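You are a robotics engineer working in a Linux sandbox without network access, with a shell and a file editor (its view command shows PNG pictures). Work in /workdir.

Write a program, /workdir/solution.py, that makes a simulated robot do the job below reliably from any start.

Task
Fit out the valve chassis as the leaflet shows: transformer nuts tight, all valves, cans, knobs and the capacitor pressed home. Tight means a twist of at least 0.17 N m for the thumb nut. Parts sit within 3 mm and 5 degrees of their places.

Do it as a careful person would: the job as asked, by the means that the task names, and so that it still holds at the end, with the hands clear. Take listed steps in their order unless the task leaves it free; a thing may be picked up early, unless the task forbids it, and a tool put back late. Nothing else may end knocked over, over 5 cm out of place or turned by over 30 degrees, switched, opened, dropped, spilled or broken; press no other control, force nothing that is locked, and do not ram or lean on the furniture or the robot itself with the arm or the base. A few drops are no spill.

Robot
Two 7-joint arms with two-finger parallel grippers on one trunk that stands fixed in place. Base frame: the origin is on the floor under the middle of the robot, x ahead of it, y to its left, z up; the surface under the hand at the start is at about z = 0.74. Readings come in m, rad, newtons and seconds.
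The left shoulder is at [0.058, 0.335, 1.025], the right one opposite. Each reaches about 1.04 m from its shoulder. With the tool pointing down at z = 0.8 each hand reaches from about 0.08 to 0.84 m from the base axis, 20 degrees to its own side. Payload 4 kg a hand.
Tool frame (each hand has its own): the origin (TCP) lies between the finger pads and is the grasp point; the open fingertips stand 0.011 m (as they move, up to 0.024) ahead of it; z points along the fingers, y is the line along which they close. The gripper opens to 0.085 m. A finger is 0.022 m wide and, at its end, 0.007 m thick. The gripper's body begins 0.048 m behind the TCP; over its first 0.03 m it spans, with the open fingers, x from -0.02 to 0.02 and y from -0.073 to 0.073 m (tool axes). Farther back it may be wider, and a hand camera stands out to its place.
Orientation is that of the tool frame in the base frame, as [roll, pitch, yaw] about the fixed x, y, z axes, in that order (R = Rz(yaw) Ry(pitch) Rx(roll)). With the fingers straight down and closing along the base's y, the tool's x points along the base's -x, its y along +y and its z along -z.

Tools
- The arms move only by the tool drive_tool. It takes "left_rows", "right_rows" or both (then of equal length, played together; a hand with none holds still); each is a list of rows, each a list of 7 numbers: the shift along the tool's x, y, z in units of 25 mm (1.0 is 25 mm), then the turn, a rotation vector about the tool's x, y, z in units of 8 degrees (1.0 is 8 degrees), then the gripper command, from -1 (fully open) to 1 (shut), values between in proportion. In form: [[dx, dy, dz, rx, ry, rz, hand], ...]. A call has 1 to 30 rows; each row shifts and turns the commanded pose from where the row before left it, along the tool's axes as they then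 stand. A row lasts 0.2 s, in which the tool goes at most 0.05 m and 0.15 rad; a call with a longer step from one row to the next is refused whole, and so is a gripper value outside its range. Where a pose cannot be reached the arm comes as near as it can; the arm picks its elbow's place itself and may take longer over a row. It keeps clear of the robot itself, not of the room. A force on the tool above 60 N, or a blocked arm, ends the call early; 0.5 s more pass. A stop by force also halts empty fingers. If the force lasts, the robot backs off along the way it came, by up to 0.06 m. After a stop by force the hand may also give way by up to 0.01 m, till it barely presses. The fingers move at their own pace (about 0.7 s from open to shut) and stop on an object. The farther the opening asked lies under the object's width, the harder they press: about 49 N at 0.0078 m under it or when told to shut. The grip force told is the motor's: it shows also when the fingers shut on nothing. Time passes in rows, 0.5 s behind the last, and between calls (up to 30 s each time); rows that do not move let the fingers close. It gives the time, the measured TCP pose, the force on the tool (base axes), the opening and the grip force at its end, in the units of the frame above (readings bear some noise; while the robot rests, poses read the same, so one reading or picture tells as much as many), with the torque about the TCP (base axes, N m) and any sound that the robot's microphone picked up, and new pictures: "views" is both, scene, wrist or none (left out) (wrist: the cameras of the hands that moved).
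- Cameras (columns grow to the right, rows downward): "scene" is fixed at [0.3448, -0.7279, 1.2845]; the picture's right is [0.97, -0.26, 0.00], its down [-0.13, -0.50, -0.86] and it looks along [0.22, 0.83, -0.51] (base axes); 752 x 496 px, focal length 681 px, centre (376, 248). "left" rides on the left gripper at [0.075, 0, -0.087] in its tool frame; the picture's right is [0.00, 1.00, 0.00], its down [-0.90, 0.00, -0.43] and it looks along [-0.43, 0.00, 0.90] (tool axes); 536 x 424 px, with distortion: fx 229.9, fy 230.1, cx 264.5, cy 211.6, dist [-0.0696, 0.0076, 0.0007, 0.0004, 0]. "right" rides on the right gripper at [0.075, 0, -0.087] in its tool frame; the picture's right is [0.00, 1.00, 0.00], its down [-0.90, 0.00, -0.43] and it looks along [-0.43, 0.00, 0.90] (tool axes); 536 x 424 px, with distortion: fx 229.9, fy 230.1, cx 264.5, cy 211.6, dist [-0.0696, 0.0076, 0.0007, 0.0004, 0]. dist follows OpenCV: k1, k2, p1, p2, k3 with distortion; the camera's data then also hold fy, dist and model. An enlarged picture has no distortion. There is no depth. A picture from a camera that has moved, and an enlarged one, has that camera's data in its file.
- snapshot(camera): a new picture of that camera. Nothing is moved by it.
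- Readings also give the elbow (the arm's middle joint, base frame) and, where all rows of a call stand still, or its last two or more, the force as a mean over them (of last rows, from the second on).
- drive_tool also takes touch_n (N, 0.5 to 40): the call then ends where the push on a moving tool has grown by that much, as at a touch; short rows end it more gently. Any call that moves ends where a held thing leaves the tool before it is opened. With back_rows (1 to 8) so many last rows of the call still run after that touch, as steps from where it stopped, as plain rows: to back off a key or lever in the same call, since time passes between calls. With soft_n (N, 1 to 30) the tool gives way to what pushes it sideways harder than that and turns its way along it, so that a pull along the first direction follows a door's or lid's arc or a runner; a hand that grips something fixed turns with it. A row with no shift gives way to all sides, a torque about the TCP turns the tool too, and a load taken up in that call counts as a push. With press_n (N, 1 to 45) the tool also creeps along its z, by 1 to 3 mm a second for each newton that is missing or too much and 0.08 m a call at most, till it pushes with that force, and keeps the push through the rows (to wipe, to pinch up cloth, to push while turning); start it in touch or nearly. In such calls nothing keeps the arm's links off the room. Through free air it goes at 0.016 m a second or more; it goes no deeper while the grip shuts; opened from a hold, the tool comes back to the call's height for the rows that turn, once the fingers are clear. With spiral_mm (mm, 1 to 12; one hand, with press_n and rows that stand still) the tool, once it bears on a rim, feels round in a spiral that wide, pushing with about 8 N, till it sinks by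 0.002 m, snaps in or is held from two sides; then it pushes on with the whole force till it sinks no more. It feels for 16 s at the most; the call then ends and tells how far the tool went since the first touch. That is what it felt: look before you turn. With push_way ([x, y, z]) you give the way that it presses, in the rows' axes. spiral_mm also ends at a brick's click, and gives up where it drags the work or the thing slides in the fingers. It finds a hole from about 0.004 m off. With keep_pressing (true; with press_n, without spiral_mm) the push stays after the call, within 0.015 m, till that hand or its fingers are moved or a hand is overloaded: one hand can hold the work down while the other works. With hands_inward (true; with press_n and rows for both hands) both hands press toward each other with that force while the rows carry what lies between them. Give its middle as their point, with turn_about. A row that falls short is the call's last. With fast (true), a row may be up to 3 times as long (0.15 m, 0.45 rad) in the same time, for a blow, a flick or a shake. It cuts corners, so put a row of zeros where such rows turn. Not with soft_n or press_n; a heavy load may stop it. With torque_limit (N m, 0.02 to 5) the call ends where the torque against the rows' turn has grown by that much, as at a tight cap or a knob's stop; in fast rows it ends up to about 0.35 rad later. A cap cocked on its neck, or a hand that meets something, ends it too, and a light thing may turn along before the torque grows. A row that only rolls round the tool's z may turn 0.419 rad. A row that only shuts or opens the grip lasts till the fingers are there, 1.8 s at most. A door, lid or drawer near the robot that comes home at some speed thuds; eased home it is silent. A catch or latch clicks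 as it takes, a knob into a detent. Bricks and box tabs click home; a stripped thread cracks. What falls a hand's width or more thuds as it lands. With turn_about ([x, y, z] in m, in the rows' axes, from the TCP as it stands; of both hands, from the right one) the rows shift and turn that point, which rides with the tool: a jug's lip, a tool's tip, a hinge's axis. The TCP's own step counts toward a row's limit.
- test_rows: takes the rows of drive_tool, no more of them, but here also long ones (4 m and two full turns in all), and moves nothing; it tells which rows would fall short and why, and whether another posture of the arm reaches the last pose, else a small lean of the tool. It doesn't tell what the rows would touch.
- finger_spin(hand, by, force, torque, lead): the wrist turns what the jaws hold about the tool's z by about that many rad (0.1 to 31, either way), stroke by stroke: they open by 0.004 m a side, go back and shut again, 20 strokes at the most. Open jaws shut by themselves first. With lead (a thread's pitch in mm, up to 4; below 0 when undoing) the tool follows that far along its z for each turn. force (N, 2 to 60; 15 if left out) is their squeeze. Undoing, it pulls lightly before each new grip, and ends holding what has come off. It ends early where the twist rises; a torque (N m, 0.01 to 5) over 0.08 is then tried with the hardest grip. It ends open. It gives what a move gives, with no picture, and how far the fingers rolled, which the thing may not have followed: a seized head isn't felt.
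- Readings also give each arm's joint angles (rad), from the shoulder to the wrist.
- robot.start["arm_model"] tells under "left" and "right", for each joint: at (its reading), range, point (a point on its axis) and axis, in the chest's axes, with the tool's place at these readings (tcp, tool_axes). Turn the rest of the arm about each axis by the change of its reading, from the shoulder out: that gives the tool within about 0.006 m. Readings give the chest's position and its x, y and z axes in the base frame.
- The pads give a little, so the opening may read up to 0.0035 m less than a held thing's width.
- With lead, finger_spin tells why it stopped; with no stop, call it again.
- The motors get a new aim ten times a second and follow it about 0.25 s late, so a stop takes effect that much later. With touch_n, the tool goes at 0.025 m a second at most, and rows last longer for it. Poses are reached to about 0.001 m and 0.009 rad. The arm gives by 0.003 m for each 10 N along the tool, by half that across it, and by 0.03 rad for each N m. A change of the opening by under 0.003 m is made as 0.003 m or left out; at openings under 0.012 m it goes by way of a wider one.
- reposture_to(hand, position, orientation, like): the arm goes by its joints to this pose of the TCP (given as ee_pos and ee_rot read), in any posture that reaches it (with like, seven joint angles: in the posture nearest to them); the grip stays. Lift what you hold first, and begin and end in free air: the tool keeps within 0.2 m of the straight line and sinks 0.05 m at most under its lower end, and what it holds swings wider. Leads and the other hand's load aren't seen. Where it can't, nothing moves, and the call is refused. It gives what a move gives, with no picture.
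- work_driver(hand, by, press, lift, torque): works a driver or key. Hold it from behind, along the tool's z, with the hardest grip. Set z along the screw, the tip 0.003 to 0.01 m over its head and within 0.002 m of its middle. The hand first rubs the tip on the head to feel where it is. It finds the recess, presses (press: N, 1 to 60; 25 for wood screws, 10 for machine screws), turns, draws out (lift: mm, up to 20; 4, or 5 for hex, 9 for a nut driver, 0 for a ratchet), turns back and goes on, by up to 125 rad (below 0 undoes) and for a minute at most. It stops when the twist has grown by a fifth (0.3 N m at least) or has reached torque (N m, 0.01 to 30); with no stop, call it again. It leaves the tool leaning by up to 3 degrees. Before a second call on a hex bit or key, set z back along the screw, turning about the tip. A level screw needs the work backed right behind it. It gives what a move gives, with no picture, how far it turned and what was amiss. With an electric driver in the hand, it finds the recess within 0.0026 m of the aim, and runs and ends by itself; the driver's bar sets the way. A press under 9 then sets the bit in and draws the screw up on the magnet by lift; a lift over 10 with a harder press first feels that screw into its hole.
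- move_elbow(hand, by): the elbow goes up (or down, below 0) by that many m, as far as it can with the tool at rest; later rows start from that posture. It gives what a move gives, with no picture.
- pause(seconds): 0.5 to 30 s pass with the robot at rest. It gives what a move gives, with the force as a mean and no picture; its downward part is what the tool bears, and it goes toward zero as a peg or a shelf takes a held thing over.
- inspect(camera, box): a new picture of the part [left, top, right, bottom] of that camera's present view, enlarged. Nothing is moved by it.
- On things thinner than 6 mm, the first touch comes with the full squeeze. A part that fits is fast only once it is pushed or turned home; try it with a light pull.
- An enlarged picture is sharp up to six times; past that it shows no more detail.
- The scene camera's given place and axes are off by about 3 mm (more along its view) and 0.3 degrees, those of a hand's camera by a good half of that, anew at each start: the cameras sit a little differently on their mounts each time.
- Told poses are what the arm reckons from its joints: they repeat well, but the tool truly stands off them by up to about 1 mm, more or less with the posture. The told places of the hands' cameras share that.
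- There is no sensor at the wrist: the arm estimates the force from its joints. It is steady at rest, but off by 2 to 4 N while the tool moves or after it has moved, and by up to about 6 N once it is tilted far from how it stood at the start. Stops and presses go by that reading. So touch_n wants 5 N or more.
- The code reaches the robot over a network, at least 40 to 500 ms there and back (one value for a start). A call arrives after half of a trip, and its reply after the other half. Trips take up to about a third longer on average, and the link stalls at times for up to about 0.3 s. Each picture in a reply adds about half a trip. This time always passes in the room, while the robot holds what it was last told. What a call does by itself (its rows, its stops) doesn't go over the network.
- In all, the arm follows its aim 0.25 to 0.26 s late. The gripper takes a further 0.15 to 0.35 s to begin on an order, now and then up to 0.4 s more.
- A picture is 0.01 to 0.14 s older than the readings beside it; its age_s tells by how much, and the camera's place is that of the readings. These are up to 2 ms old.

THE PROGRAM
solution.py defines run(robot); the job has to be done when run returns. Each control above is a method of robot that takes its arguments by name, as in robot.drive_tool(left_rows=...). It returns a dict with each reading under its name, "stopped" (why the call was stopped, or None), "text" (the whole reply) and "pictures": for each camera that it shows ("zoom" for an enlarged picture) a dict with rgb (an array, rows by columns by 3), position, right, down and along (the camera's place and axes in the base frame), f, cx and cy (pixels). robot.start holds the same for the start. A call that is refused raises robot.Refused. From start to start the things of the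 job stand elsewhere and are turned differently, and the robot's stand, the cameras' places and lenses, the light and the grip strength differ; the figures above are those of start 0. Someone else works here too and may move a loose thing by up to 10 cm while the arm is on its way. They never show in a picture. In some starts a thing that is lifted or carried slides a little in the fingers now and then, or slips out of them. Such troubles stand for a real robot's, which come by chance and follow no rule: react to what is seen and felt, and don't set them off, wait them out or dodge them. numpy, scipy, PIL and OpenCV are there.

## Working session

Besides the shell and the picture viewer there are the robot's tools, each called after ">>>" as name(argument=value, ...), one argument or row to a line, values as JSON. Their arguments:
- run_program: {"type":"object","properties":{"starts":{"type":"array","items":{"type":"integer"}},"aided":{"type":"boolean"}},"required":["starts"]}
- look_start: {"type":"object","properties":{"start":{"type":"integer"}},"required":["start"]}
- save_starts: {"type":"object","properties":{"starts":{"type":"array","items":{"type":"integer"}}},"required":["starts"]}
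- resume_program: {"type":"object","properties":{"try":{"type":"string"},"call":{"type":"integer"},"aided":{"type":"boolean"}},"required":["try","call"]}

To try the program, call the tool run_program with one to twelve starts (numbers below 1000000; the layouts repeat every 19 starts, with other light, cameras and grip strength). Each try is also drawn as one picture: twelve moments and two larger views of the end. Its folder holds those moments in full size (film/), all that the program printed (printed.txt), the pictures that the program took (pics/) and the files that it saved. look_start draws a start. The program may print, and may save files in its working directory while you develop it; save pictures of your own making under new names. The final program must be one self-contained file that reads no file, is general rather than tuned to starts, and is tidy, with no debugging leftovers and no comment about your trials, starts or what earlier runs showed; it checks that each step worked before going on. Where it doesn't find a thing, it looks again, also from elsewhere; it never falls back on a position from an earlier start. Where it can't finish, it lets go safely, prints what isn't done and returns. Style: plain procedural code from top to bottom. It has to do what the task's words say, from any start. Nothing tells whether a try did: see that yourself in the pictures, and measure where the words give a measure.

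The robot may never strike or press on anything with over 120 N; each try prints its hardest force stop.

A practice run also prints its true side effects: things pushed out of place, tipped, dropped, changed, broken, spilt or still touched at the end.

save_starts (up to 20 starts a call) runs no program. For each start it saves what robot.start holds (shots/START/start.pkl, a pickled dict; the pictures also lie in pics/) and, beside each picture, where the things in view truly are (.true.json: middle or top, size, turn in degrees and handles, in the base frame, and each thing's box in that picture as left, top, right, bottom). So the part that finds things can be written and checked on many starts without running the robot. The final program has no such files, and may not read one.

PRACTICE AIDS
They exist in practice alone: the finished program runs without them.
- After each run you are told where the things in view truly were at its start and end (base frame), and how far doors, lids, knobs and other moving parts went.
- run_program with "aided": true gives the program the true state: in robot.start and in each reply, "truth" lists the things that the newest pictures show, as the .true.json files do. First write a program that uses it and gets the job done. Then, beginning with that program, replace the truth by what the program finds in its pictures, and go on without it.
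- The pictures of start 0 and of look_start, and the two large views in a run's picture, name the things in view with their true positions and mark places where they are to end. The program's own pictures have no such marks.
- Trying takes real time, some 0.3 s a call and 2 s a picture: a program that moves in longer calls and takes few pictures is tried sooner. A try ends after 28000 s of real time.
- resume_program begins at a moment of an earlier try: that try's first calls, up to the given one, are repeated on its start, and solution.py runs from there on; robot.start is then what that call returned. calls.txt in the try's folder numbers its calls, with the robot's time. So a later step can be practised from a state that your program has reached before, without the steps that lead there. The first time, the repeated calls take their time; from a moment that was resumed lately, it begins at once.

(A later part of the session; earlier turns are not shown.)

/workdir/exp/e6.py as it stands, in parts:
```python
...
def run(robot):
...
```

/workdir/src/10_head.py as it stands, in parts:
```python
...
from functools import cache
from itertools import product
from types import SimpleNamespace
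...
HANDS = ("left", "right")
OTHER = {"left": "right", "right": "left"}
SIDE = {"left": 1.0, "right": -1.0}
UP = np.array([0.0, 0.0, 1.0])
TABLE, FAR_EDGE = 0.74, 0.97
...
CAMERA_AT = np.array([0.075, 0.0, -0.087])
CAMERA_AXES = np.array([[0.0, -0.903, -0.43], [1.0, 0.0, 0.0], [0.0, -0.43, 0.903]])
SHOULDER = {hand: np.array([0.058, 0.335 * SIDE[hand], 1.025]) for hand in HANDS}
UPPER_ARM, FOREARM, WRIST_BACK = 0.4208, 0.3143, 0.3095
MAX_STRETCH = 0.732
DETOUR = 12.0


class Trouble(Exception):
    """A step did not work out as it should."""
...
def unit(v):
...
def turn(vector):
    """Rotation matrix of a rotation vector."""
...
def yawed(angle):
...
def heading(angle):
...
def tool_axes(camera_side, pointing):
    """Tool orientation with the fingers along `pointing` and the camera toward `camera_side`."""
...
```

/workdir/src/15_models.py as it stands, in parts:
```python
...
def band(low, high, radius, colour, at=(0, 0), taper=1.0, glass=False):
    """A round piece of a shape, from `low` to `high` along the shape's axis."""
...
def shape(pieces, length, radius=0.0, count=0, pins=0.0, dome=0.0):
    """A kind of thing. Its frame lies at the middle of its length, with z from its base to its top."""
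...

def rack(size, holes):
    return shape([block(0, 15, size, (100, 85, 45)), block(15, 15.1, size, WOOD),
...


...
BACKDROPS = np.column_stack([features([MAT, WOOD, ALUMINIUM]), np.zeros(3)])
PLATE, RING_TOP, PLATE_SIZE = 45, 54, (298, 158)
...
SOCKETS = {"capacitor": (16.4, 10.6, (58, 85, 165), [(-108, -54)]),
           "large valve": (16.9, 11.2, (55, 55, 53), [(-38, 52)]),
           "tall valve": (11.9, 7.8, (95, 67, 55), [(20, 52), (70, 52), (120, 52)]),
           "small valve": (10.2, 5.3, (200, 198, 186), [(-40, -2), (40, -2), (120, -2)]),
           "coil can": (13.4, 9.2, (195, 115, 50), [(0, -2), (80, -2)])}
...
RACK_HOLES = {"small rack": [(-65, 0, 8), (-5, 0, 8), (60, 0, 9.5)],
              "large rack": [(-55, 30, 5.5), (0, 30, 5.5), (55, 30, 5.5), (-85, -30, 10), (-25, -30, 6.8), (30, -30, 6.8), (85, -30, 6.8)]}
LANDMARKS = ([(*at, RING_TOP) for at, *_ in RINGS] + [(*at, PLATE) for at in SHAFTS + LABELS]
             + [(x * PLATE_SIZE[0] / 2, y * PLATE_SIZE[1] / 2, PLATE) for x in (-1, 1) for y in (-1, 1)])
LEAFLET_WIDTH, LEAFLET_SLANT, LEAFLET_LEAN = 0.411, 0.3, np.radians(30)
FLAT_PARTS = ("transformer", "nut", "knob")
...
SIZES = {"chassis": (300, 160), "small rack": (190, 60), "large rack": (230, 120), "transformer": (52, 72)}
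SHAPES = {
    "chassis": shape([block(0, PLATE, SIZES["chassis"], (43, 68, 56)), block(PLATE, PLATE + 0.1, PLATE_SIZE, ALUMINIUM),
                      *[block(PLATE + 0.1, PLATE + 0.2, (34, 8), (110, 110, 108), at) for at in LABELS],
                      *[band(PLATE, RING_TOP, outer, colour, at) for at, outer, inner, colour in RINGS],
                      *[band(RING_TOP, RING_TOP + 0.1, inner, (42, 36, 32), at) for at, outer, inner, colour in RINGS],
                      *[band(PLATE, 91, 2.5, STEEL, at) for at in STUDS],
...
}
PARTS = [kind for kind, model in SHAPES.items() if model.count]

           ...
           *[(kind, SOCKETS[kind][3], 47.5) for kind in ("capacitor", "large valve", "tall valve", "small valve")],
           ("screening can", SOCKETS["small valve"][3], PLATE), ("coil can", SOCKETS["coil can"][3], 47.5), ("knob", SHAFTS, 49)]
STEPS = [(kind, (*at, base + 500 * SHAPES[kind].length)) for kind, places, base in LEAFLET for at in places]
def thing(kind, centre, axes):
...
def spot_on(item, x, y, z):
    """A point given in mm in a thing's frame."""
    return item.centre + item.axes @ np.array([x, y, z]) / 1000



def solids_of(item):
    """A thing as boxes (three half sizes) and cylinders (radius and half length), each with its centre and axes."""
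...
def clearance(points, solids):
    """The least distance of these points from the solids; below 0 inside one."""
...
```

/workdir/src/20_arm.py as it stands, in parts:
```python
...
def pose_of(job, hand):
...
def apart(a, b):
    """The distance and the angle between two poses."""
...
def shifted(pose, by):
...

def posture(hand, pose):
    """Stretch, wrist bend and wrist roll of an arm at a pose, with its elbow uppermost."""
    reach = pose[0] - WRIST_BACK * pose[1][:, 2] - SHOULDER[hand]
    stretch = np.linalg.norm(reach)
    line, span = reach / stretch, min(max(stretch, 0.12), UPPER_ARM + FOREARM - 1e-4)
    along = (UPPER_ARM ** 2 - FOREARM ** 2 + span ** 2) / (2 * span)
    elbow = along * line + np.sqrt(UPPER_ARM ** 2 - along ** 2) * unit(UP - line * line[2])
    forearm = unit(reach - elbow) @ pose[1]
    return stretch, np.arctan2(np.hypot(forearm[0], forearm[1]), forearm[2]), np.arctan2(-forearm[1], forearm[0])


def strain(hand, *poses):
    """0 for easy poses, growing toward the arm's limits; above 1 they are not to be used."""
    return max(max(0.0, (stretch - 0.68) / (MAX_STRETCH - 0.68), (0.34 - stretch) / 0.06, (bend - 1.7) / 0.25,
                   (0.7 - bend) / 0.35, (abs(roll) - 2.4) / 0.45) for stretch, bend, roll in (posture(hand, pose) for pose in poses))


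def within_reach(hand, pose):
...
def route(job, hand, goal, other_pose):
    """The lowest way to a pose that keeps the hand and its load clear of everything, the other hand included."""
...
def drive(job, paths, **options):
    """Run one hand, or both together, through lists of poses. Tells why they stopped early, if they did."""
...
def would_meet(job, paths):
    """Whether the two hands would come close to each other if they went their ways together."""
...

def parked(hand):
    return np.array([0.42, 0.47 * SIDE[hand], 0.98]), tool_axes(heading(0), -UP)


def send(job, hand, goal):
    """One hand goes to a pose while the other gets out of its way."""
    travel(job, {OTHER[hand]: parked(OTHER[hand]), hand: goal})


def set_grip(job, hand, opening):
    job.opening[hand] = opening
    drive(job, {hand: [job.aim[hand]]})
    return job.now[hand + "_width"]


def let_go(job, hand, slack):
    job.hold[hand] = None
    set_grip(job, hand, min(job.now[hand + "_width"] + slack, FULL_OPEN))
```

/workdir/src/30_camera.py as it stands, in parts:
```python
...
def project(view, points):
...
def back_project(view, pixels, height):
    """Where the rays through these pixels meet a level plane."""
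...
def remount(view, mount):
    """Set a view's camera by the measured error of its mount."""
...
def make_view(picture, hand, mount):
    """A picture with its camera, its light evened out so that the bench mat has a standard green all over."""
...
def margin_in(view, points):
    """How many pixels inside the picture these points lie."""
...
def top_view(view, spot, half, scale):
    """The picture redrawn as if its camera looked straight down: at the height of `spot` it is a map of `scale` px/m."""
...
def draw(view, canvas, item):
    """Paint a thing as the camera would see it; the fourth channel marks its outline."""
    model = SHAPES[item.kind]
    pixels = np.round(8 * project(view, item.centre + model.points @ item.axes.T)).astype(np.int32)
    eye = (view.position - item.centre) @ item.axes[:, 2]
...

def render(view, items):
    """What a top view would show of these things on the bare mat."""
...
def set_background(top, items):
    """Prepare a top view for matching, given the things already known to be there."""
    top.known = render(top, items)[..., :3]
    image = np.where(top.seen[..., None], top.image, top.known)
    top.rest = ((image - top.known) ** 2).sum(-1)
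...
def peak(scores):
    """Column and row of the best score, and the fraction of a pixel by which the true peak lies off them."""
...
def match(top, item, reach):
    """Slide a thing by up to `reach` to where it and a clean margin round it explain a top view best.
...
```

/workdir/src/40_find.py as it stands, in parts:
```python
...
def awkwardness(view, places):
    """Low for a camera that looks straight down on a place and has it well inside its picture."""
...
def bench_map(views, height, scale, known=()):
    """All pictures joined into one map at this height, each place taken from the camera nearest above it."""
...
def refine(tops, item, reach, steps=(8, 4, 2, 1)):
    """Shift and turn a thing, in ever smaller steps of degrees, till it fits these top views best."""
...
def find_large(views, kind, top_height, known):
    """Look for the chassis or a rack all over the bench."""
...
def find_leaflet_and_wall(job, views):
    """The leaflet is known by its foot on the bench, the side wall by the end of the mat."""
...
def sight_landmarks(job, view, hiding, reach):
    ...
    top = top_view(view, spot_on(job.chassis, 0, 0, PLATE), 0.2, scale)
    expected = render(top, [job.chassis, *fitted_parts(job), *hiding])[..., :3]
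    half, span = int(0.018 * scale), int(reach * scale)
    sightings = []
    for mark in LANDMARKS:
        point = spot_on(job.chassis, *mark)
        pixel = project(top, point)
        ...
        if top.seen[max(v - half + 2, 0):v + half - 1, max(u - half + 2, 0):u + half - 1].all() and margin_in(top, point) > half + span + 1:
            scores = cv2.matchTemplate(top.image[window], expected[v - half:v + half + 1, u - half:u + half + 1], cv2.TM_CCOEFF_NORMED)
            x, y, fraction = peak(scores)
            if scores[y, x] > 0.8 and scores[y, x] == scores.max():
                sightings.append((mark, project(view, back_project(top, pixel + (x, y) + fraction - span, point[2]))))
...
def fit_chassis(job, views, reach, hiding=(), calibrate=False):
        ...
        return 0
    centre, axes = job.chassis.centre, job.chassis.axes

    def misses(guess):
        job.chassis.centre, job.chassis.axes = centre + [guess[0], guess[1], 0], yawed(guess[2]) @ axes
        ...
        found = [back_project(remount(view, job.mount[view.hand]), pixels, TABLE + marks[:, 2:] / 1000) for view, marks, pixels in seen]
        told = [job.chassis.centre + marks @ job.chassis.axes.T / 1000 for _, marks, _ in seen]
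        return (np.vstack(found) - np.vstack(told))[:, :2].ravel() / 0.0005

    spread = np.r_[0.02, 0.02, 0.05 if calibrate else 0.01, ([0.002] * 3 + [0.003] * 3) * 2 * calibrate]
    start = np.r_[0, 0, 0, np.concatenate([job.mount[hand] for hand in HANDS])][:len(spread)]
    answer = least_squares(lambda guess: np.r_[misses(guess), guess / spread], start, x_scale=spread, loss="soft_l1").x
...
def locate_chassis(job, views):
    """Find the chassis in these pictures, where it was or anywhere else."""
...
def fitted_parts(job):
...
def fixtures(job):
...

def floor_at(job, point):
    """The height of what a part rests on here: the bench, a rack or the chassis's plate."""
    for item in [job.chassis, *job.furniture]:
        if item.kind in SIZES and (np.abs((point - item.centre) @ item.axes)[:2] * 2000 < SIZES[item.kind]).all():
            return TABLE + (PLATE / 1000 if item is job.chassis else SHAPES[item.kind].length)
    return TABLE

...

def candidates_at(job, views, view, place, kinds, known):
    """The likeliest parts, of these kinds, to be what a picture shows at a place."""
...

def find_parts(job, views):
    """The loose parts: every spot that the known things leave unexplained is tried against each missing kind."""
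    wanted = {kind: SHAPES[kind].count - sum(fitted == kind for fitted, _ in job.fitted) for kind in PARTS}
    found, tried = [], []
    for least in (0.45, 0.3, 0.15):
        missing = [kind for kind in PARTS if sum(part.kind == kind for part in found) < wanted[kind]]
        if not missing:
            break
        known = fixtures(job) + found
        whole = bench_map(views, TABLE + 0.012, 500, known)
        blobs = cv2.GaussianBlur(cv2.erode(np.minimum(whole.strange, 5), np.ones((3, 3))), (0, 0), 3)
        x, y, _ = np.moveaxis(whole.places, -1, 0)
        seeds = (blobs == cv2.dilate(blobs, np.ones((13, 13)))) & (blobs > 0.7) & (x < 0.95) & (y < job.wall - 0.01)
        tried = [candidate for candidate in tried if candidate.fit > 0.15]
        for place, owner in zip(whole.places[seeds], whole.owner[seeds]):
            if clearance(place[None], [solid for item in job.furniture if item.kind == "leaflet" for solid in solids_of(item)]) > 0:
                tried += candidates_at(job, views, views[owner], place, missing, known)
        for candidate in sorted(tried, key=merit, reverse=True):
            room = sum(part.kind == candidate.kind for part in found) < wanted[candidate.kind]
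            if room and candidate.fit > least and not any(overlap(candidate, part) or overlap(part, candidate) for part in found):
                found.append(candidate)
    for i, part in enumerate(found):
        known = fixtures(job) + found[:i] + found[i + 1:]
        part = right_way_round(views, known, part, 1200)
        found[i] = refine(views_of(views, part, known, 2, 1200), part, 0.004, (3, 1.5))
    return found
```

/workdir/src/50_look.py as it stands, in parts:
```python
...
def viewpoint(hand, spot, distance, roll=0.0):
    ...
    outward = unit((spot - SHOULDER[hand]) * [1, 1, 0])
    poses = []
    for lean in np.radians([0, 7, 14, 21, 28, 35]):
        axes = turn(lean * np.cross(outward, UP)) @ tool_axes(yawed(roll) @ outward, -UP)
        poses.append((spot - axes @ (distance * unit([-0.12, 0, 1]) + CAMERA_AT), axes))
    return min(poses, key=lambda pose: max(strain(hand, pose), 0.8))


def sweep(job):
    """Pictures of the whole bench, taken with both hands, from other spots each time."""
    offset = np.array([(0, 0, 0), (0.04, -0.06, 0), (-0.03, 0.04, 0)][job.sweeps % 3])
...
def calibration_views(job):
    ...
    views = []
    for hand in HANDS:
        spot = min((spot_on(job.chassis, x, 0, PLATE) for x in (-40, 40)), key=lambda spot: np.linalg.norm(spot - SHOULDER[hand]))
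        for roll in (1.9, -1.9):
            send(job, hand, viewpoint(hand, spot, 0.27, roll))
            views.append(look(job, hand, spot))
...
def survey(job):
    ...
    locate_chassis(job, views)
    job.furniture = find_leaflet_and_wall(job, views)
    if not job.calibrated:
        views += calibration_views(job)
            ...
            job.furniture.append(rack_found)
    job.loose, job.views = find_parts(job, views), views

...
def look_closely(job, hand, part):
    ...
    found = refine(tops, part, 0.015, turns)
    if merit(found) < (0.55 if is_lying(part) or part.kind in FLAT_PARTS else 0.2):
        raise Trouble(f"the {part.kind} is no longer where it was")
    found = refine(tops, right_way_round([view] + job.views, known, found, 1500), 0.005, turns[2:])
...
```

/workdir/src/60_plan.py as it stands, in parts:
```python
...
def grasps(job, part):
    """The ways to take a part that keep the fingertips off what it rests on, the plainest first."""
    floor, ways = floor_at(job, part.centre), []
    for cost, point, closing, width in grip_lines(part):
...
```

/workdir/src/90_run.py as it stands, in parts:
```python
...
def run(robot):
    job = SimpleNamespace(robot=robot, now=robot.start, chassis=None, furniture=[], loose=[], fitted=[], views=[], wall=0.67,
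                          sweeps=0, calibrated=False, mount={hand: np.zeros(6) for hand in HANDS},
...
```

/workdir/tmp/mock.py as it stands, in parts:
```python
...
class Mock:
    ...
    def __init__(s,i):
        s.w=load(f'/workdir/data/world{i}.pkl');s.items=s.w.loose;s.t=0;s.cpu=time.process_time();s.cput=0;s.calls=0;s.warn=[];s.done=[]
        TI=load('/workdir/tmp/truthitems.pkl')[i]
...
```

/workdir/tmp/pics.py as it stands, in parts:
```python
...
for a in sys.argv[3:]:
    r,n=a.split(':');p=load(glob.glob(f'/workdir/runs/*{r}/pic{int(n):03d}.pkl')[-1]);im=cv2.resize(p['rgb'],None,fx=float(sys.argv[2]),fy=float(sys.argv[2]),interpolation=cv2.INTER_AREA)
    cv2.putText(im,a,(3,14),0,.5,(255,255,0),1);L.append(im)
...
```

View /workdir/tmp/m.png

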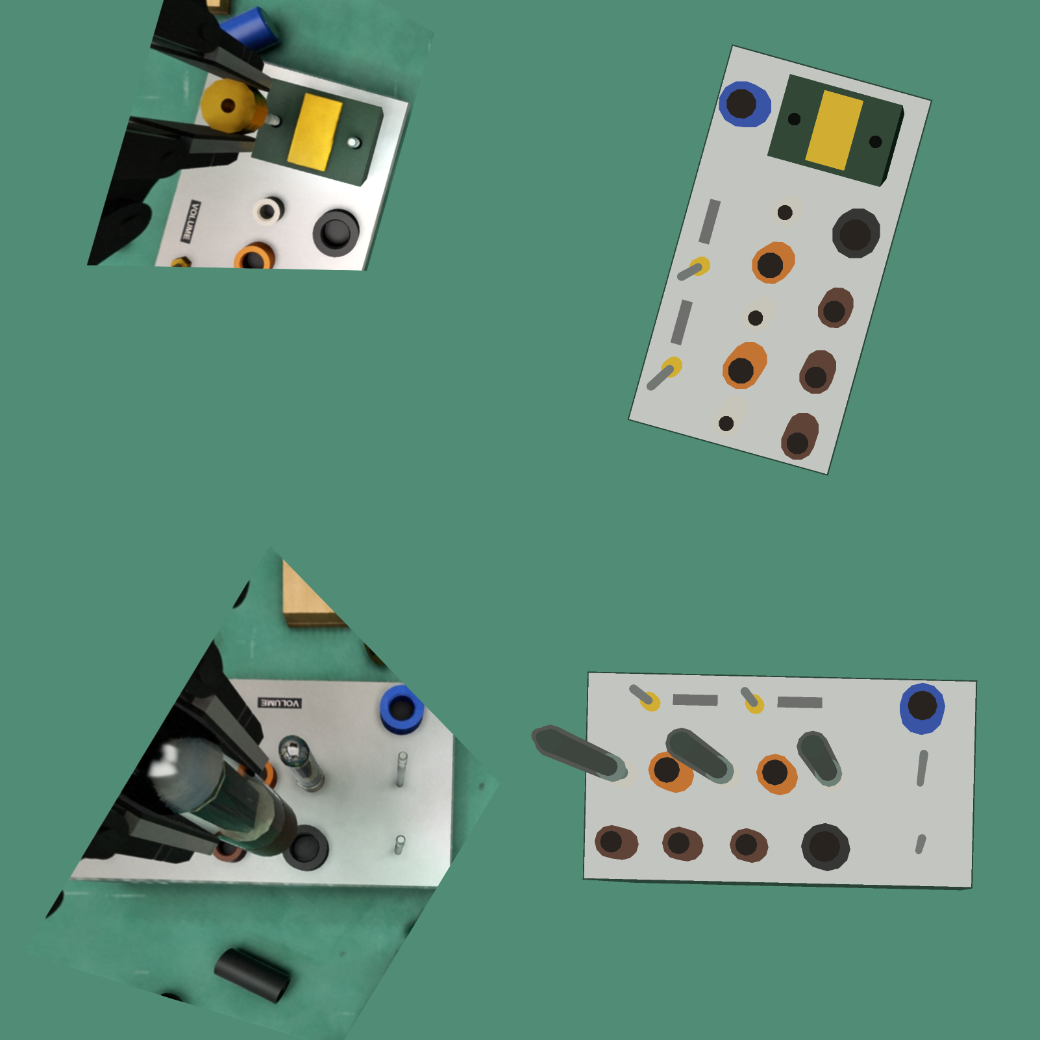

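```bash
cd /workdir && export OMP_NUM_THREADS=1; cat > tmp/q.py <<'EOF'
exec(open('/workdir/tmp/dev.py').read())
def sight(job,view,wt,blur):
    scale = min(2000, 1.2 * view.focal / (view.position[2] - TABLE - PLATE / 1000))
    top = top_view(view, spot_on(job.chassis, 0, 0, PLATE), 0.2, scale)
    W=np.float32([wt,wt,1]);expected = render(top, [job.chassis, *fitted_parts(job)])[..., :3]*W;im=top.image*W
    if blur: expected=cv2.GaussianBlur(expected,(0,0),blur)
    half, span = int(0.018 * scale), int(.004 * scale);s=[]
    for k,mark in enumerate(LANDMARKS):
        point = spot_on(job.chassis, *mark);pixel = project(top, point);u, v = np.round(pixel).astype(int)
        window = np.s_[v - half - span:v + half + span + 1, u - half - span:u + half + span + 1]
        if top.seen[max(v - half + 2, 0):v + half - 1, max(u - half + 2, 0):u + half - 1].all() and margin_in(top, point) > half + span + 1:
            scores = cv2.matchTemplate(im[window], expected[v - half:v + half + 1, u - half:u + half + 1], cv2.TM_CCOEFF_NORMED)
            x,y,f=peak(scores);d=(back_project(top,pixel+(x,y)+f-span,point[2])-point)*1000
            s.append((k,scores[y,x],*(d@job.chassis.axes)[:2],d@unit((point-view.position)*[1,1,0]),np.linalg.norm((point-view.position)[:2])/(view.position[2]-point[2])))
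    return s
D=[]
for r in ('014_start19','014_start22','014_start29','014_start36'):
    job=state_at(r,35,'survey');D+=[(job,v) for v in job.views if margin_in(v,job.chassis.centre)>-100]
for i in range(0,19,2):
    V,T=survey_views(i);job=load(f'data/world{i}.pkl');D+=[(job,remount(v,job.mount[v.hand])) for v in V if margin_in(v,job.chassis.centre)>-100]
for wt,blur in((1,0),(.3,0),(.3,1.2),(.15,1.2)):
    S=np.array([x for job,v in D for x in sight(job,v,wt,blur)]);print('wt',wt,blur,len(S))
    for name,ks in (('blue',[0]),('black',[1]),('brown',[2,3,4]),('white',[5,6,7]),('orange',[8,9]),('shaft',[10,11]),('lab1',[12]),('lab2',[13]),('c--',[14]),('c-+',[15]),('c+-',[16]),('c++',[17])):
        s=S[np.isin(S[:,0],ks)];g=s[s[:,1]>.6]
        print(f"  {name} ncc {np.percentile(s[:,1],10):.2f}/{np.median(s[:,1]):.2f} m({np.median(g[:,2]):.1f},{np.median(g[:,3]):.1f}) sd {np.sqrt(g[:,2:4].var(0).mean()):.2f} rad {np.median(g[:,4]):.1f}",end=';' if ks[0] not in(2,10,14,17) else '\n')
EOF
python3 tmp/q.py
```

```text
wt 1 0 762
  blue ncc 0.56/0.62 m(0.1,0.0) sd 0.33 rad -0.0;  black ncc 0.76/0.81 m(-0.1,-0.1) sd 0.36 rad -0.2;  brown ncc 0.79/0.83 m(0.0,0.1) sd 0.22 rad 0.0
  white ncc 0.77/0.86 m(-0.1,-0.0) sd 0.48 rad -0.5;  orange ncc 0.73/0.78 m(0.0,0.1) sd 0.22 rad 0.1;  shaft ncc 0.82/0.85 m(0.3,-0.1) sd 0.73 rad 1.0
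  lab1 ncc 0.80/0.85 m(-0.0,0.0) sd 0.29 rad 0.1;  lab2 ncc 0.73/0.83 m(-0.4,-0.0) sd 0.30 rad 0.0;  c-- ncc 0.80/0.94 m(-0.0,0.0) sd 0.65 rad -0.3
  c-+ ncc 0.83/0.96 m(0.0,-0.1) sd 0.60 rad -0.3;  c+- ncc 0.79/0.93 m(-0.0,0.1) sd 0.57 rad -0.4;  c++ ncc 0.82/0.95 m(0.1,-0.1) sd 0.45 rad -0.2
wt 0.3 0 762
  blue ncc 0.71/0.80 m(0.0,0.0) sd 0.34 rad -0.0;  black ncc 0.81/0.86 m(-0.1,-0.1) sd 0.35 rad -0.2;  brown ncc 0.88/0.92 m(-0.1,-0.0) sd 0.26 rad -0.2
  white ncc 0.78/0.88 m(-0.1,-0.0) sd 0.50 rad -0.5;  orange ncc 0.84/0.89 m(-0.0,0.0) sd 0.25 rad -0.2;  shaft ncc 0.76/0.82 m(0.1,0.0) sd 0.40 rad 0.4
  lab1 ncc 0.81/0.84 m(0.0,0.0) sd 0.30 rad 0.1;  lab2 ncc 0.74/0.82 m(-0.4,0.0) sd 0.25 rad 0.0;  c-- ncc 0.76/0.89 m(0.1,0.2) sd 0.72 rad -0.4
  c-+ ncc 0.84/0.91 m(0.2,-0.3) sd 0.63 rad -0.5;  c+- ncc 0.77/0.91 m(-0.2,0.2) sd 0.63 rad -0.4;  c++ ncc 0.83/0.91 m(-0.1,-0.1) sd 0.47 rad -0.3
wt 0.3 1.2 762
  blue ncc 0.74/0.82 m(0.0,0.0) sd 0.35 rad -0.1;  black ncc 0.83/0.88 m(-0.1,-0.1) sd 0.35 rad -0.2;  brown ncc 0.89/0.93 m(-0.1,-0.1) sd 0.30 rad -0.3
  white ncc 0.80/0.90 m(-0.1,-0.0) sd 0.50 rad -0.5;  orange ncc 0.86/0.90 m(-0.1,0.0) sd 0.27 rad -0.2;  shaft ncc 0.80/0.86 m(0.1,-0.0) sd 0.40 rad 0.4
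  lab1 ncc 0.80/0.86 m(0.0,0.0) sd 0.30 rad 0.1;  lab2 ncc 0.74/0.83 m(-0.4,-0.0) sd 0.25 rad 0.0;  c-- ncc 0.79/0.93 m(-0.0,0.0) sd 0.70 rad -0.4
  c-+ ncc 0.87/0.95 m(0.0,-0.2) sd 0.60 rad -0.4;  c+- ncc 0.80/0.94 m(-0.1,0.1) sd 0.61 rad -0.4;  c++ ncc 0.86/0.95 m(0.0,-0.1) sd 0.46 rad -0.2
wt 0.15 1.2 762
  blue ncc 0.79/0.88 m(-0.0,0.1) sd 0.35 rad -0.0;  black ncc 0.83/0.89 m(-0.1,-0.1) sd 0.35 rad -0.2;  brown ncc 0.90/0.94 m(-0.1,-0.1) sd 0.31 rad -0.3
  white ncc 0.80/0.90 m(-0.1,-0.0) sd 0.51 rad -0.5;  orange ncc 0.88/0.93 m(-0.1,0.0) sd 0.34 rad -0.3;  shaft ncc 0.80/0.85 m(-0.0,0.1) sd 0.30 rad -0.1
  lab1 ncc 0.80/0.85 m(0.0,0.0) sd 0.30 rad 0.1;  lab2 ncc 0.73/0.83 m(-0.4,-0.0) sd 0.25 rad 0.0;  c-- ncc 0.79/0.93 m(0.1,0.1) sd 0.75 rad -0.4
  c-+ ncc 0.87/0.95 m(0.1,-0.3) sd 0.62 rad -0.5;  c+- ncc 0.81/0.94 m(-0.1,0.2) sd 0.63 rad -0.5;  c++ ncc 0.86/0.94 m(-0.0,-0.1) sd 0.46 rad -0.3
```

```bash
cd /workdir && export OMP_NUM_THREADS=1; cat > tmp/hard.py <<'EOF'
exec(open('/workdir/tmp/dev.py').read())
def lying(kind,c,deg): return thing(kind,c,yawed(np.radians(deg))@turn([0,np.pi/2,0]))
def old(i):
    job=load(f'data/world{i}.pkl');V,T=survey_views(i);job.views=[remount(v,job.mount[v.hand]) for v in V];return job
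TI=load('tmp/truthitems.pkl')
def cases():
    j=state_at('014_start29',35,'survey');yield j,thing('screening can',[.704,-.249,.7695],np.eye(3)),[pic('014_start29',106,j.mount)]
    j=state_at('014_start36',339,'survey');j.fitted=j.fitted[:1]
    yield j,thing('large valve',[.432,.539,.7845],np.eye(3)),[]
    yield j,lying('small valve',[.518,.127,.7945],-50),[]
    yield j,lying('small valve',[.287,.211,.7495],18),[]
    j=state_at('014_start29',133,'survey');j.fitted=j.fitted[:1];yield j,lying('small valve',[.528,.129,.7945],-29),[pic('014_start29',166,j.mount)]
    j=old(18);yield j,[p for p in TI[18] if p.kind=='tall valve' and not is_lying(p)][0],[]
    j=old(14);yield j,[p for p in TI[14] if p.kind=='screening can' and not is_lying(p)][0],[]
    j=state_at('014_start22',243,'survey');yield j,thing('nut',[.5697,.2571,.7615],np.eye(3)),[pic('014_start22',245,j.mount)]
    j=state_at('014_start36',105,'survey');yield j,lying('small valve',[.5415,-.247,.7495],76),[pic('014_start36',215,j.mount)]
if __name__=='__main__':
    L=[]
    for j,p,extra in cases():
        p=thing(p.kind,p.centre,p.axes);V=sorted(j.views,key=lambda v:awkwardness(v,p.centre))[:2]+extra;row=[];s=[]
        for v in V:
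            t=set_background(top_view(v,p.centre,.05,1400),fixtures(j));m=match(t,p,.004);s.append(round(m.fit,2));row+=[unfeat(t.image),unfeat(render(t,fixtures(j)+[m]))]
        print(p.kind,s);L+=row+[row[0]*0]*(6-len(row))
    show(grid(L,6))
EOF
python3 tmp/hard.py
```

```text
screening can [0.7, 0.4, 0.23]
large valve [0.23, -1.0]
small valve [0.67, 0.27]
small valve [0.36, 0.0]
small valve [0.59, 0.6, 0.57]
tall valve [0.42, 0.47]
screening can [0.4, 0.39]
nut [0.6, 0.63, 0.54]
small valve [0.57, 0.5, 0.46]
```

View /workdir/tmp/m.png

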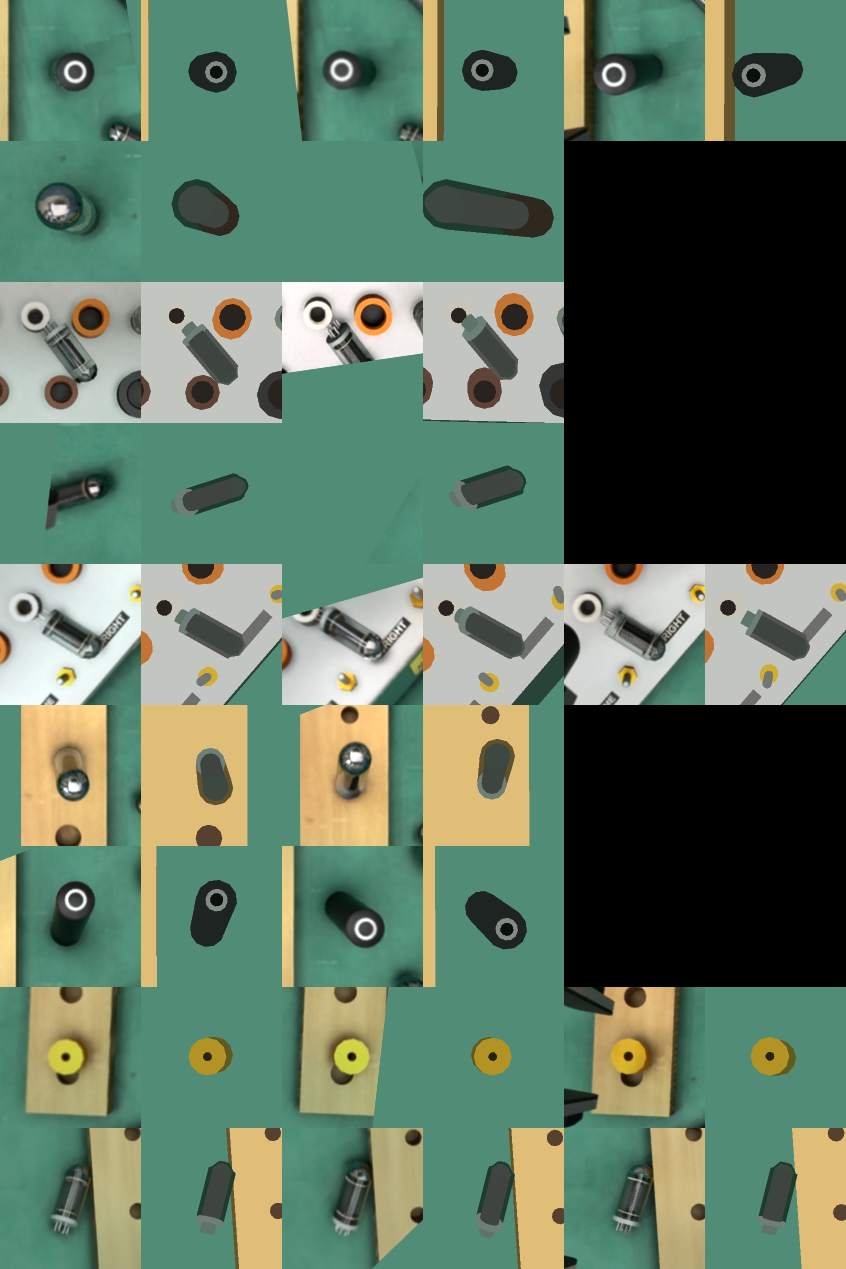

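```bash
cd /workdir && export OMP_NUM_THREADS=1; cat > tmp/q.py <<'EOF'
exec(open('/workdir/tmp/ed.py').read())
# ---- posture
sub("DETOUR = 12.0\n","USUAL_JOINTS = [0.0, 0.5, 0.0, 1.5, 0.0, 1.2, 0.0]\nDETOUR = 12.0\n")
fn("posture",'''
def posture(hand, pose):
    """Stretch, wrist bend, wrist roll and forward tilt of the upper arm at a pose, with the elbow uppermost."""
    reach = pose[0] - WRIST_BACK * pose[1][:, 2] - SHOULDER[hand]
    stretch = np.linalg.norm(reach)
    line, span = reach / stretch, min(max(stretch, 0.12), UPPER_ARM + FOREARM - 1e-4)
    along = (UPPER_ARM ** 2 - FOREARM ** 2 + span ** 2) / (2 * span)
    elbow = along * line + np.sqrt(UPPER_ARM ** 2 - along ** 2) * unit(UP - line * line[2])
    x, y, z = unit(reach - elbow) @ pose[1]
    return stretch, np.arctan2(np.hypot(x, y), z), np.arctan2(-y, x), np.arccos(line[2]) - np.arccos(along / UPPER_ARM)
''')
fn("strain",'''
def strain(hand, *poses):
    """0 for easy poses, growing toward the arm's limits; above 1 they are not to be used."""
    return max(max(0.0, (stretch - 0.68) / (MAX_STRETCH - 0.68), (0.34 - stretch) / 0.06, (bend - 1.7) / 0.25, (0.7 - bend) / 0.35,
                   (abs(roll) - 2.4) / 0.45, (0.38 - tilt) / 0.2) for stretch, bend, roll, tilt in (posture(hand, pose) for pose in poses))
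''')
fn("travel",'''
def parked(hand):
    return np.array([0.44, 0.46 * SIDE[hand], 0.98]), tool_axes(heading(0), -UP)


def untangle(job, hand):
    """Bring an arm whose shoulder has swung over back to its usual posture, with the elbow up."""
    swivel, tilt, twist = job.now[hand + "_joint angles"][:3]
    if tilt < 0 or max(abs(swivel), abs(twist)) > 1.7:
        drive(job, {hand: route(job, hand, shifted(parked(hand), 0.02 * UP), job.aim[OTHER[hand]])})
        job.now = job.robot.reposture_to(hand=hand, position=job.now[hand + "_ee_pos"], orientation=job.now[hand + "_ee_rot"], like=USUAL_JOINTS)
        job.aim[hand] = pose_of(job, hand)


def travel(job, goals):
    """Bring hands to their poses through free air: together, or in the order given where they would meet."""
    for _ in range(3):
        due = [hand for hand, goal in goals.items() if np.max(np.divide(apart(job.aim[hand], goal), (0.004, 0.03))) > 1]
        if not due:
            return
        for hand in due:
            untangle(job, hand)
        others = [job.aim[OTHER[due[0]]], goals[due[0]]]
        paths = {hand: route(job, hand, goals[hand], other) for hand, other in zip(due, others)}
        for group in [{hand: paths[hand]} for hand in due] if len(due) == 2 and would_meet(job, paths) else [paths]:
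            if drive(job, group):
                raise Trouble("an arm was stopped on its way")
    if any(apart(job.aim[hand], goal)[0] > 0.01 for hand, goal in goals.items()):
        raise Trouble("an arm did not get where it should")
''')
sub('''def parked(hand):
    return np.array([0.42, 0.47 * SIDE[hand], 0.98]), tool_axes(heading(0), -UP)


''','')
sub('''    for hand in HANDS:
        if job.hold[hand] and (job.now[hand + "_width"] < 0.008 or "left the tool" in (job.now["stopped"] or "")):
            raise Trouble(f"the {job.hold[hand].kind} slipped out of the fingers")
''','''    for hand, hold in job.hold.items():
        if hold and (job.now[hand + "_width"] < 0.008 or "left the tool" in (job.now["stopped"] or "")):
            job.hold[hand] = None
            raise Trouble(f"the {hold.kind} slipped out of the fingers")
''')
sub("np.radians([0, 7, 14, 21, 28, 35])","np.radians([0, -7, 7, -14, 14, 21, 28, 35])")
# ---- looking
fn("look",'''
def look(job, hand, point, zoom=2.0):
    """An enlarged picture round a point."""
    position, axes = pose_of(job, hand)
    local = ((point - position) @ axes - CAMERA_AT) @ CAMERA_AXES
    half = np.round(PICTURE_SIZE / 2 / zoom)
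    middle = np.round(np.clip(local[:2] / local[2] * FOCAL + PICTURE_SIZE / 2, half, PICTURE_SIZE - half))
    reply = job.robot.inspect(camera=hand, box=np.r_[middle - half, middle + half].astype(int).tolist())
    return make_view(reply["pictures"]["zoom"], hand, job.mount[hand])
''')
sub("SHOULDER = {","PICTURE_SIZE, FOCAL = np.array([536, 424]), 230\nSHOULDER = {")
sub('''    expected = render(top, [job.chassis, *fitted_parts(job), *hiding])[..., :3]
''','''    weights = np.float32([0.3, 0.3, 1.0])
    image, expected = weights * top.image, weights * render(top, [job.chassis, *fitted_parts(job), *hiding])[..., :3]
''')
sub("cv2.matchTemplate(top.image[window], expected[","cv2.matchTemplate(image[window], expected[")
sub("if scores[y, x] > 0.8 and scores[y, x] == scores.max():","if scores[y, x] > 0.72 and scores[y, x] == scores.max():")
sub("    for mark in LANDMARKS:\n","    for mark in [mark for mark in LANDMARKS if all(place[:2] != mark[:2] for _, place in job.fitted)]:\n")
sub('''        told = [job.chassis.centre + marks @ job.chassis.axes.T / 1000 for _, marks, _ in seen]
        return (np.vstack(found) - np.vstack(told))[:, :2].ravel() / 0.0005

    spread = np.r_[0.02, 0.02, 0.05 if calibrate else 0.01, ([0.002] * 3 + [0.003] * 3) * 2 * calibrate]
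''','''        return ((np.vstack(found) - spot_on(job.chassis, *told.T))[:, :2] / doubt[:, None]).ravel()

    spread = np.r_[0.002, 0.002, 0.005, ([0.002] * 3 + [0.003] * 3) * 2 * calibrate]
''')
sub('''    centre, axes = job.chassis.centre, job.chassis.axes

''','''    centre, axes, told = job.chassis.centre, job.chassis.axes, np.vstack([marks for _, marks, _ in seen])
    doubt = np.where(np.abs(told[:, 0]) == PLATE_SIZE[0] / 2, 0.001, 0.0005)

''')
sub("return item.centre + item.axes @ np.array([x, y, z]) / 1000\n\n\n","return item.centre + np.array([x, y, z]).T @ item.axes.T / 1000\n\n")
# ---- upright looks
sub('''def rack(size, holes):''','''def upright_valve(length, radius):
    return shape([band(0, length - radius, radius, (62, 110, 92), glass=True), band(length - radius, length - 3, radius, (35, 52, 50)),
                  band(length - 3, length - 1, 0.72 * radius, (112, 115, 112)), band(length - 1, length, 0.25 * radius, (190, 190, 190))], length)


def rack(size, holes):''')
sub('''PARTS = [kind''','''# Seen from above, an upright part's side mirrors what it stands on and its top mirrors the lamps.
UPRIGHT = {kind: upright_valve(1000 * model.length, 1000 * model.radius) for kind, model in SHAPES.items() if model.dome}
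UPRIGHT["screening can"] = shape([band(0, 58, 13, (16, 38, 30), glass=True), band(58, 58.1, 13, (50, 52, 50)),
                                  band(58.1, 58.9, 6.7, (215, 215, 215)), band(58.9, 59, 4.2, (55, 55, 55))], 59)
PARTS = [kind''')
sub('''    model = SHAPES[item.kind]
    pixels = np.round(8''','''    model = UPRIGHT[item.kind] if item.kind in UPRIGHT and item.axes[2, 2] > 0.9 else SHAPES[item.kind]
    pixels = np.round(8''')
sub('''    top.known = render(top, items)[..., :3]
''','''    top.known = render(top, items)[..., :3].copy()
    for backdrop in BACKDROPS[1:, :3]:
        plain = top.seen & (np.abs(top.known - backdrop).sum(-1) < 0.01)
        if plain.sum() > 200:
            top.known[plain] = backdrop + np.clip(np.median(top.image[plain], axis=0) - backdrop, -0.8, 0.8)
''')
sub('("screening can", SOCKETS["small valve"][3], PLATE)','("screening can", SOCKETS["small valve"][3], 46.5)')
# ---- floors, table outline, priors
fn("floor_at",'''
def floor_at(job, point):
    """The height of what a part rests on here: the bench, a rack, the chassis's plate or the transformer on it."""
    under = [item for item in fixtures(job) if item.kind in SIZES and (np.abs((point - item.centre) @ item.axes)[:2] * 2000 < SIZES[item.kind]).all()]
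    return max([TABLE] + [centre[2] + half[2] for centre, _, half in (solids_of(item)[0] for item in under)])
''')
sub('''    poses = []
    for axes, height in ways:
        for floor in (TABLE, TABLE + SHAPES["large rack"].length, TABLE + PLATE / 1000):
            sunk = 0.0065 * (model.pins > 0 and floor > TABLE and axes[2, 2] > 0.5)
            centre = back_project(view, project(view, place), floor + height - sunk)
            if abs(floor_at(job, centre) - floor) < 0.001:
                poses.append(thing(kind, centre, axes))
    return poses
''','''    poses = []
    for floor, pins_at in ((0.0, 0.0), (0.015, 0.0085), (0.045, 0.051), (0.082, 0.082)):
        if abs(floor_at(job, back_project(view, project(view, place), TABLE + floor + 0.012)) - TABLE - floor) < 0.001 or not floor:
            for axes, height in ways:
                base = pins_at if model.pins and axes[2, 2] > 0.5 else floor
                poses.append(thing(kind, back_project(view, project(view, place), TABLE + base + height), axes))
    return poses
''')
fn("find_leaflet_and_wall",'''
def find_bench(job, views):
    """The outline of the mat, which ends on the left at a wall, and the leaflet, which is known by its foot."""
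    whole = bench_map(views, TABLE, 500, [job.chassis])
    red, blue, brightness = np.moveaxis(cv2.blur(whole.image, (3, 3)), -1, 0)
    mat = cv2.morphologyEx((whole.seen & (np.hypot(red, blue) < 0.6)).astype(np.uint8), cv2.MORPH_OPEN, np.ones((9, 9))) > 0
    job.outline = cv2.convexHull(whole.places[mat][:, :2].astype(np.float32))
    job.wall = whole.places[mat.sum(1) > 0.4 * mat.sum(1).max(), 0, 1].max()
    paper = whole.seen & (np.hypot(red - 1.7, blue - 0.3) < 0.6) & (brightness > -0.15) & (whole.strange > 1.5) & (whole.places[..., 0] > 0.7)
    paper = cv2.morphologyEx(cv2.morphologyEx(paper.astype(np.uint8), cv2.MORPH_OPEN, np.ones((9, 2))), cv2.MORPH_CLOSE, np.ones((5, 5)))
    front = whole.places[np.arange(len(paper)), paper.argmax(1)][paper.any(1)]
    job.furniture, most = [], 50
    for angle in np.radians(np.arange(-20, 20.1, 0.5)) if len(front) else ():
        depth, along, _ = (front @ yawed(angle)).T
        together = (np.abs(depth - depth[:, None]) < 0.004) & (np.abs(along - along[:, None] - LEAFLET_WIDTH / 2) < LEAFLET_WIDTH / 2 + 0.002)
        foot = front[together[together.sum(1).argmax()]]
        if len(foot) > most:
            job.furniture, most = [thing("leaflet", (foot[0] + foot[-1]) / 2, yawed(angle))], len(foot)


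def on_bench(job, point):
    """Whether a point lies on the open mat, short of the clutter at its back."""
    leaflet = [solid for item in job.furniture if item.kind == "leaflet" for solid in solids_of(item)]
    inside = cv2.pointPolygonTest(job.outline, point[:2].tolist(), True)
    return point[0] < FAR_EDGE - 0.035 and inside > 0.004 and clearance(point[None], leaflet) > 0
''')
sub("    job.furniture = find_leaflet_and_wall(job, views)\n","    find_bench(job, views)\n")
fn("candidates_at",'''
def rests_soundly(job, part):
    """Whether a part's lowest point is at the height of what lies under it."""
    foot = part.centre[2] - (SHAPES[part.kind].radius if is_lying(part) else SHAPES[part.kind].length / 2)
    return on_bench(job, part.centre) and abs(foot - floor_at(job, part.centre)) < 0.01


def candidates_at(job, views, view, place, kinds, known):
    """The likeliest parts, of these kinds, to be what a picture shows at a place."""
    top = set_background(top_view(view, place, 0.11, 330), known)
    rough = []
    for kind in kinds:
        matches = sorted((match(top, pose, SHAPES[kind].length / 3 + 0.01) for pose in resting_poses(job, kind, view, place)), key=merit, reverse=True)
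        for lying in (True, False):
            rough += islice((part for part in matches if is_lying(part) == lying and part.fit > 0.1 and rests_soundly(job, part)), 1)
    return [refine(views_of(views, part, known, 2, 700), part, 0.006, (6, 3)) for part in sorted(rough, key=merit)[-4:]]
''')
sub("from itertools import product","from itertools import islice, product")
fn("find_parts",'''
def find_parts(job, views):
    """The loose parts: every spot that the known things leave unexplained is tried against each missing kind."""
    def credit(part):
        return merit(part) - 0.2 * sum(part.kind == ghost.kind and overlap(part, ghost) for ghost in job.ghosts)

    wanted = {kind: SHAPES[kind].count - sum(fitted == kind for fitted, _ in job.fitted) for kind in PARTS}
    found, tried = [], [refine(views_of(views, part, fixtures(job), 2, 700), part, 0.004, (3,)) for part in job.loose]
    for least in (0.55, 0.4, 0.25):
        missing = [kind for kind in PARTS if sum(part.kind == kind for part in found) < wanted[kind]]
        if not missing:
            break
        known = fixtures(job) + found
        whole = bench_map(views, TABLE + 0.012, 500, known)
        blobs = cv2.GaussianBlur(cv2.erode(np.minimum(whole.strange, 5), np.ones((3, 3))), (0, 0), 3)
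        seeds = (blobs == cv2.dilate(blobs, np.ones((13, 13)))) & (blobs > 1.3 * least)
        for place, owner in zip(whole.places[seeds], whole.owner[seeds]):
            if on_bench(job, place):
                tried += candidates_at(job, views, views[owner], place, missing, known)
        for candidate in sorted(tried, key=credit, reverse=True):
            room = sum(part.kind == candidate.kind for part in found) < wanted[candidate.kind]
            if room and credit(candidate) > least and not any(overlap(candidate, part) or overlap(part, candidate) for part in found):
                found.append(candidate)
    for i, part in enumerate(found):
        known = fixtures(job) + found[:i] + found[i + 1:]
        part = right_way_round(views, known, part, 1200)
        found[i] = refine(views_of(views, part, known, 2, 1200), part, 0.004, (3, 1.5))
    return found
''')
sub('''    if merit(found) < (0.55 if is_lying(part) or part.kind in FLAT_PARTS else 0.2):
''','''    if found.fit < 0.3 or (found.fit < 0.45 and found.fit < 0.75 * part.fit):
        job.ghosts.append(part)
''')
sub("fitted=[], views=[], wall=0.67,","fitted=[], ghosts=[], views=[], wall=0.67,")
EOF
python3 tmp/q.py; python3 tmp/hard.py
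cat > tmp/evalnew.py <<'EOF'
import sys
exec(open('/workdir/tmp/hard.py').read().split("if __name__")[0])
def perceive(V,fitted=()):
    job=SimpleNamespace(fitted=list(fitted),mount={h:np.zeros(6) for h in HANDS},furniture=[],loose=[],ghosts=[],chassis=None);t=time.process_time()
    for v in V: remount(v,np.zeros(6))
    locate_chassis(job,V[:18]);find_bench(job,V[:18]);n=[fit_chassis(job,V,r,calibrate=True) for r in (.008,.003)]
    for k in RACK_HOLES: job.furniture.append(find_large(V,k,.015,fixtures(job)))
    job.loose=find_parts(job,V);return job,time.process_time()-t
def report(name,job,t,truth):
    used=[];s='';rev=[]
    for it in truth:
        p=min(job.loose,key=lambda p:np.linalg.norm(p.centre-it.centre));d=np.linalg.norm(p.centre-it.centre)*1000;a=np.degrees(np.arccos(np.clip(p.axes[:,2]@it.axes[:,2],-1,1)));used.append(id(p))
        if p.kind!=it.kind or d>5.5 or 9<a<171 or p.fit<.5: s+=f' | {it.kind} {np.round(it.centre,2)} -> {p.kind} d{d:.0f} a{a:.0f} f{p.fit:.2f}'
        elif a>90: rev.append(it.kind[:3])
    ex=[f'{p.kind} {p.fit:.2f} {np.round(p.centre,2)}' for p in job.loose if id(p) not in used and (p.kind not in('nut','knob') or p.fit<.6 or is_lying(p))]
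    print(name,f't{t:.0f} N{len(job.loose)} wall {job.wall:.2f}','rev',*rev,s,'extra' if ex else '',*ex,flush=True)
if __name__=='__main__':
  for a in sys.argv[1:]:
    if a.isdigit(): i=int(a);V,T=survey_views(i);job,t=perceive(V);report(a,job,t,TI[i][1:]);pickle.dump(job,open(f'/workdir/data/world{i}.pkl','wb'))
    else:
        r,n=a.split(':');run=glob.glob(f'/workdir/runs/*{r}')[-1].split('/')[-1];j=state_at(run,int(n),'survey');i=int(run.split('start')[1])%19
        job,t=perceive(j.views,j.fitted);report(a,job,t,TI[i][1:])
EOF
cat > tmp/evalall.sh <<'EOF'
export OMP_NUM_THREADS=1; cd /workdir; (python3 tmp/evalnew.py 0 1 2 3 4 5 6 7 8 9 014_start19:35 014_start22:35 > tmp/a.txt 2>&1 &  python3 tmp/evalnew.py 10 11 12 13 14 15 16 17 18 014_start29:35 014_start36:35 014_start19:90 > tmp/b.txt 2>&1; wait); cat tmp/a.txt tmp/b.txt | cut -c1-330
EOF
bash tmp/evalall.sh
```

```text
screening can [0.87, 0.84, 0.84]
large valve [0.52, -1.0]
small valve [0.61, 0.46]
small valve [0.36, 0.0]
small valve [0.7, 0.64, 0.61]
tall valve [0.58, 0.51]
screening can [0.86, 0.83]
nut [0.6, 0.63, 0.54]
small valve [0.58, 0.5, 0.46]
0 t18 N18 wall 0.79 rev tal  
1 t20 N18 wall 0.79 rev  
2 t18 N18 wall 0.77 rev  
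3 t18 N18 wall 0.68 rev  
4 t19 N18 wall 0.77 rev scr  
5 t18 N18 wall 0.79 rev scr scr  
6 t19 N18 wall 0.68 rev scr  
7 t18 N18 wall 0.79 rev scr  
8 t17 N18 wall 0.68 rev  
9 t19 N18 wall 0.77 rev scr  
014_start19:35 t20 N18 wall 0.76 rev  | small valve [ 0.69 -0.15  0.75] -> tall valve d2 a8 f0.39 | tall valve [0.77 0.18 0.75] -> small valve d11 a2 f0.65 
014_start22:35 t19 N18 wall 0.67 rev scr  
10 t18 N18 wall 0.77 rev  
11 t20 N18 wall 0.77 rev scr  
12 t18 N18 wall 0.72 rev scr  
13 t18 N18 wall 0.67 rev  | capacitor [0.37 0.37 0.76] -> capacitor d7 a180 f0.93 
14 t18 N18 wall 0.79 rev scr  
15 t18 N18 wall 0.77 rev scr  | small valve [ 0.68 -0.14  0.75] -> small valve d4 a6 f0.42 
16 t19 N18 wall 0.79 rev  | transformer [0.76 0.64 0.76] -> coil can d15 a90 f0.79 | coil can [0.68 0.52 0.75] -> transformer d11 a90 f0.33 
17 t18 N18 wall 0.77 rev scr  
18 t23 N18 wall 0.68 rev scr  | tall valve [ 0.68 -0.34  0.78] -> small valve d87 a90 f0.70 extra tall valve 0.28 [ 0.64 -0.1   0.75]
014_start29:35 t19 N18 wall 0.76 rev scr  
014_start36:35 t18 N18 wall 0.76 rev scr  
014_start19:90 t17 N18 wall 0.76 rev  | small valve [ 0.56 -0.06  0.75] -> small valve d1 a1 f0.48 
```

```bash
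cd /workdir && export OMP_NUM_THREADS=1
cat > tmp/q.py <<'EOF'
exec(open('/workdir/tmp/evalnew.py').read().split("if __name__=='__main__':\n  for")[0])
L=[]
def near(i,k,c): return min((p for p in TI[i] if p.kind==k),key=lambda p:np.linalg.norm(p.centre[:2]-c))
for j,p in ((state_at('014_start19',35,'survey'),near(0,'tall valve',(.77,.18))),(old(15),near(15,'small valve',(.68,-.14))),(old(16),near(16,'transformer',(.76,.64))),(old(18),near(18,'tall valve',(.68,-.34))),(state_at('014_start19',90,'survey'),near(0,'small valve',(.56,-.06)))):
    V=sorted(j.views,key=lambda v:awkwardness(v,p.centre))[:3];row=[];s=[]
    for v in V:
        t=set_background(top_view(v,p.centre,.065,1300),fixtures(j));m=match(t,p,.004);s.append((round(m.fit,2),round(margin_in(v,p.centre))));row+=[unfeat(t.image),unfeat(render(t,fixtures(j)+[m]))]
    print(p.kind,s);L+=row
show(grid(L,6))
EOF
python3 tmp/q.py
```

```text
tall valve [(0.65, 127), (0.51, 47), (0.37, 5)]
small valve [(0.42, 66), (0.32, 134), (0.47, 87)]
transformer [(0.66, 62), (0.33, 3), (0.05, -25)]
tall valve [(0.6, 75), (0.51, 79), (0.58, 67)]
small valve [(0.47, 123), (0.44, 74), (0.53, 46)]
```

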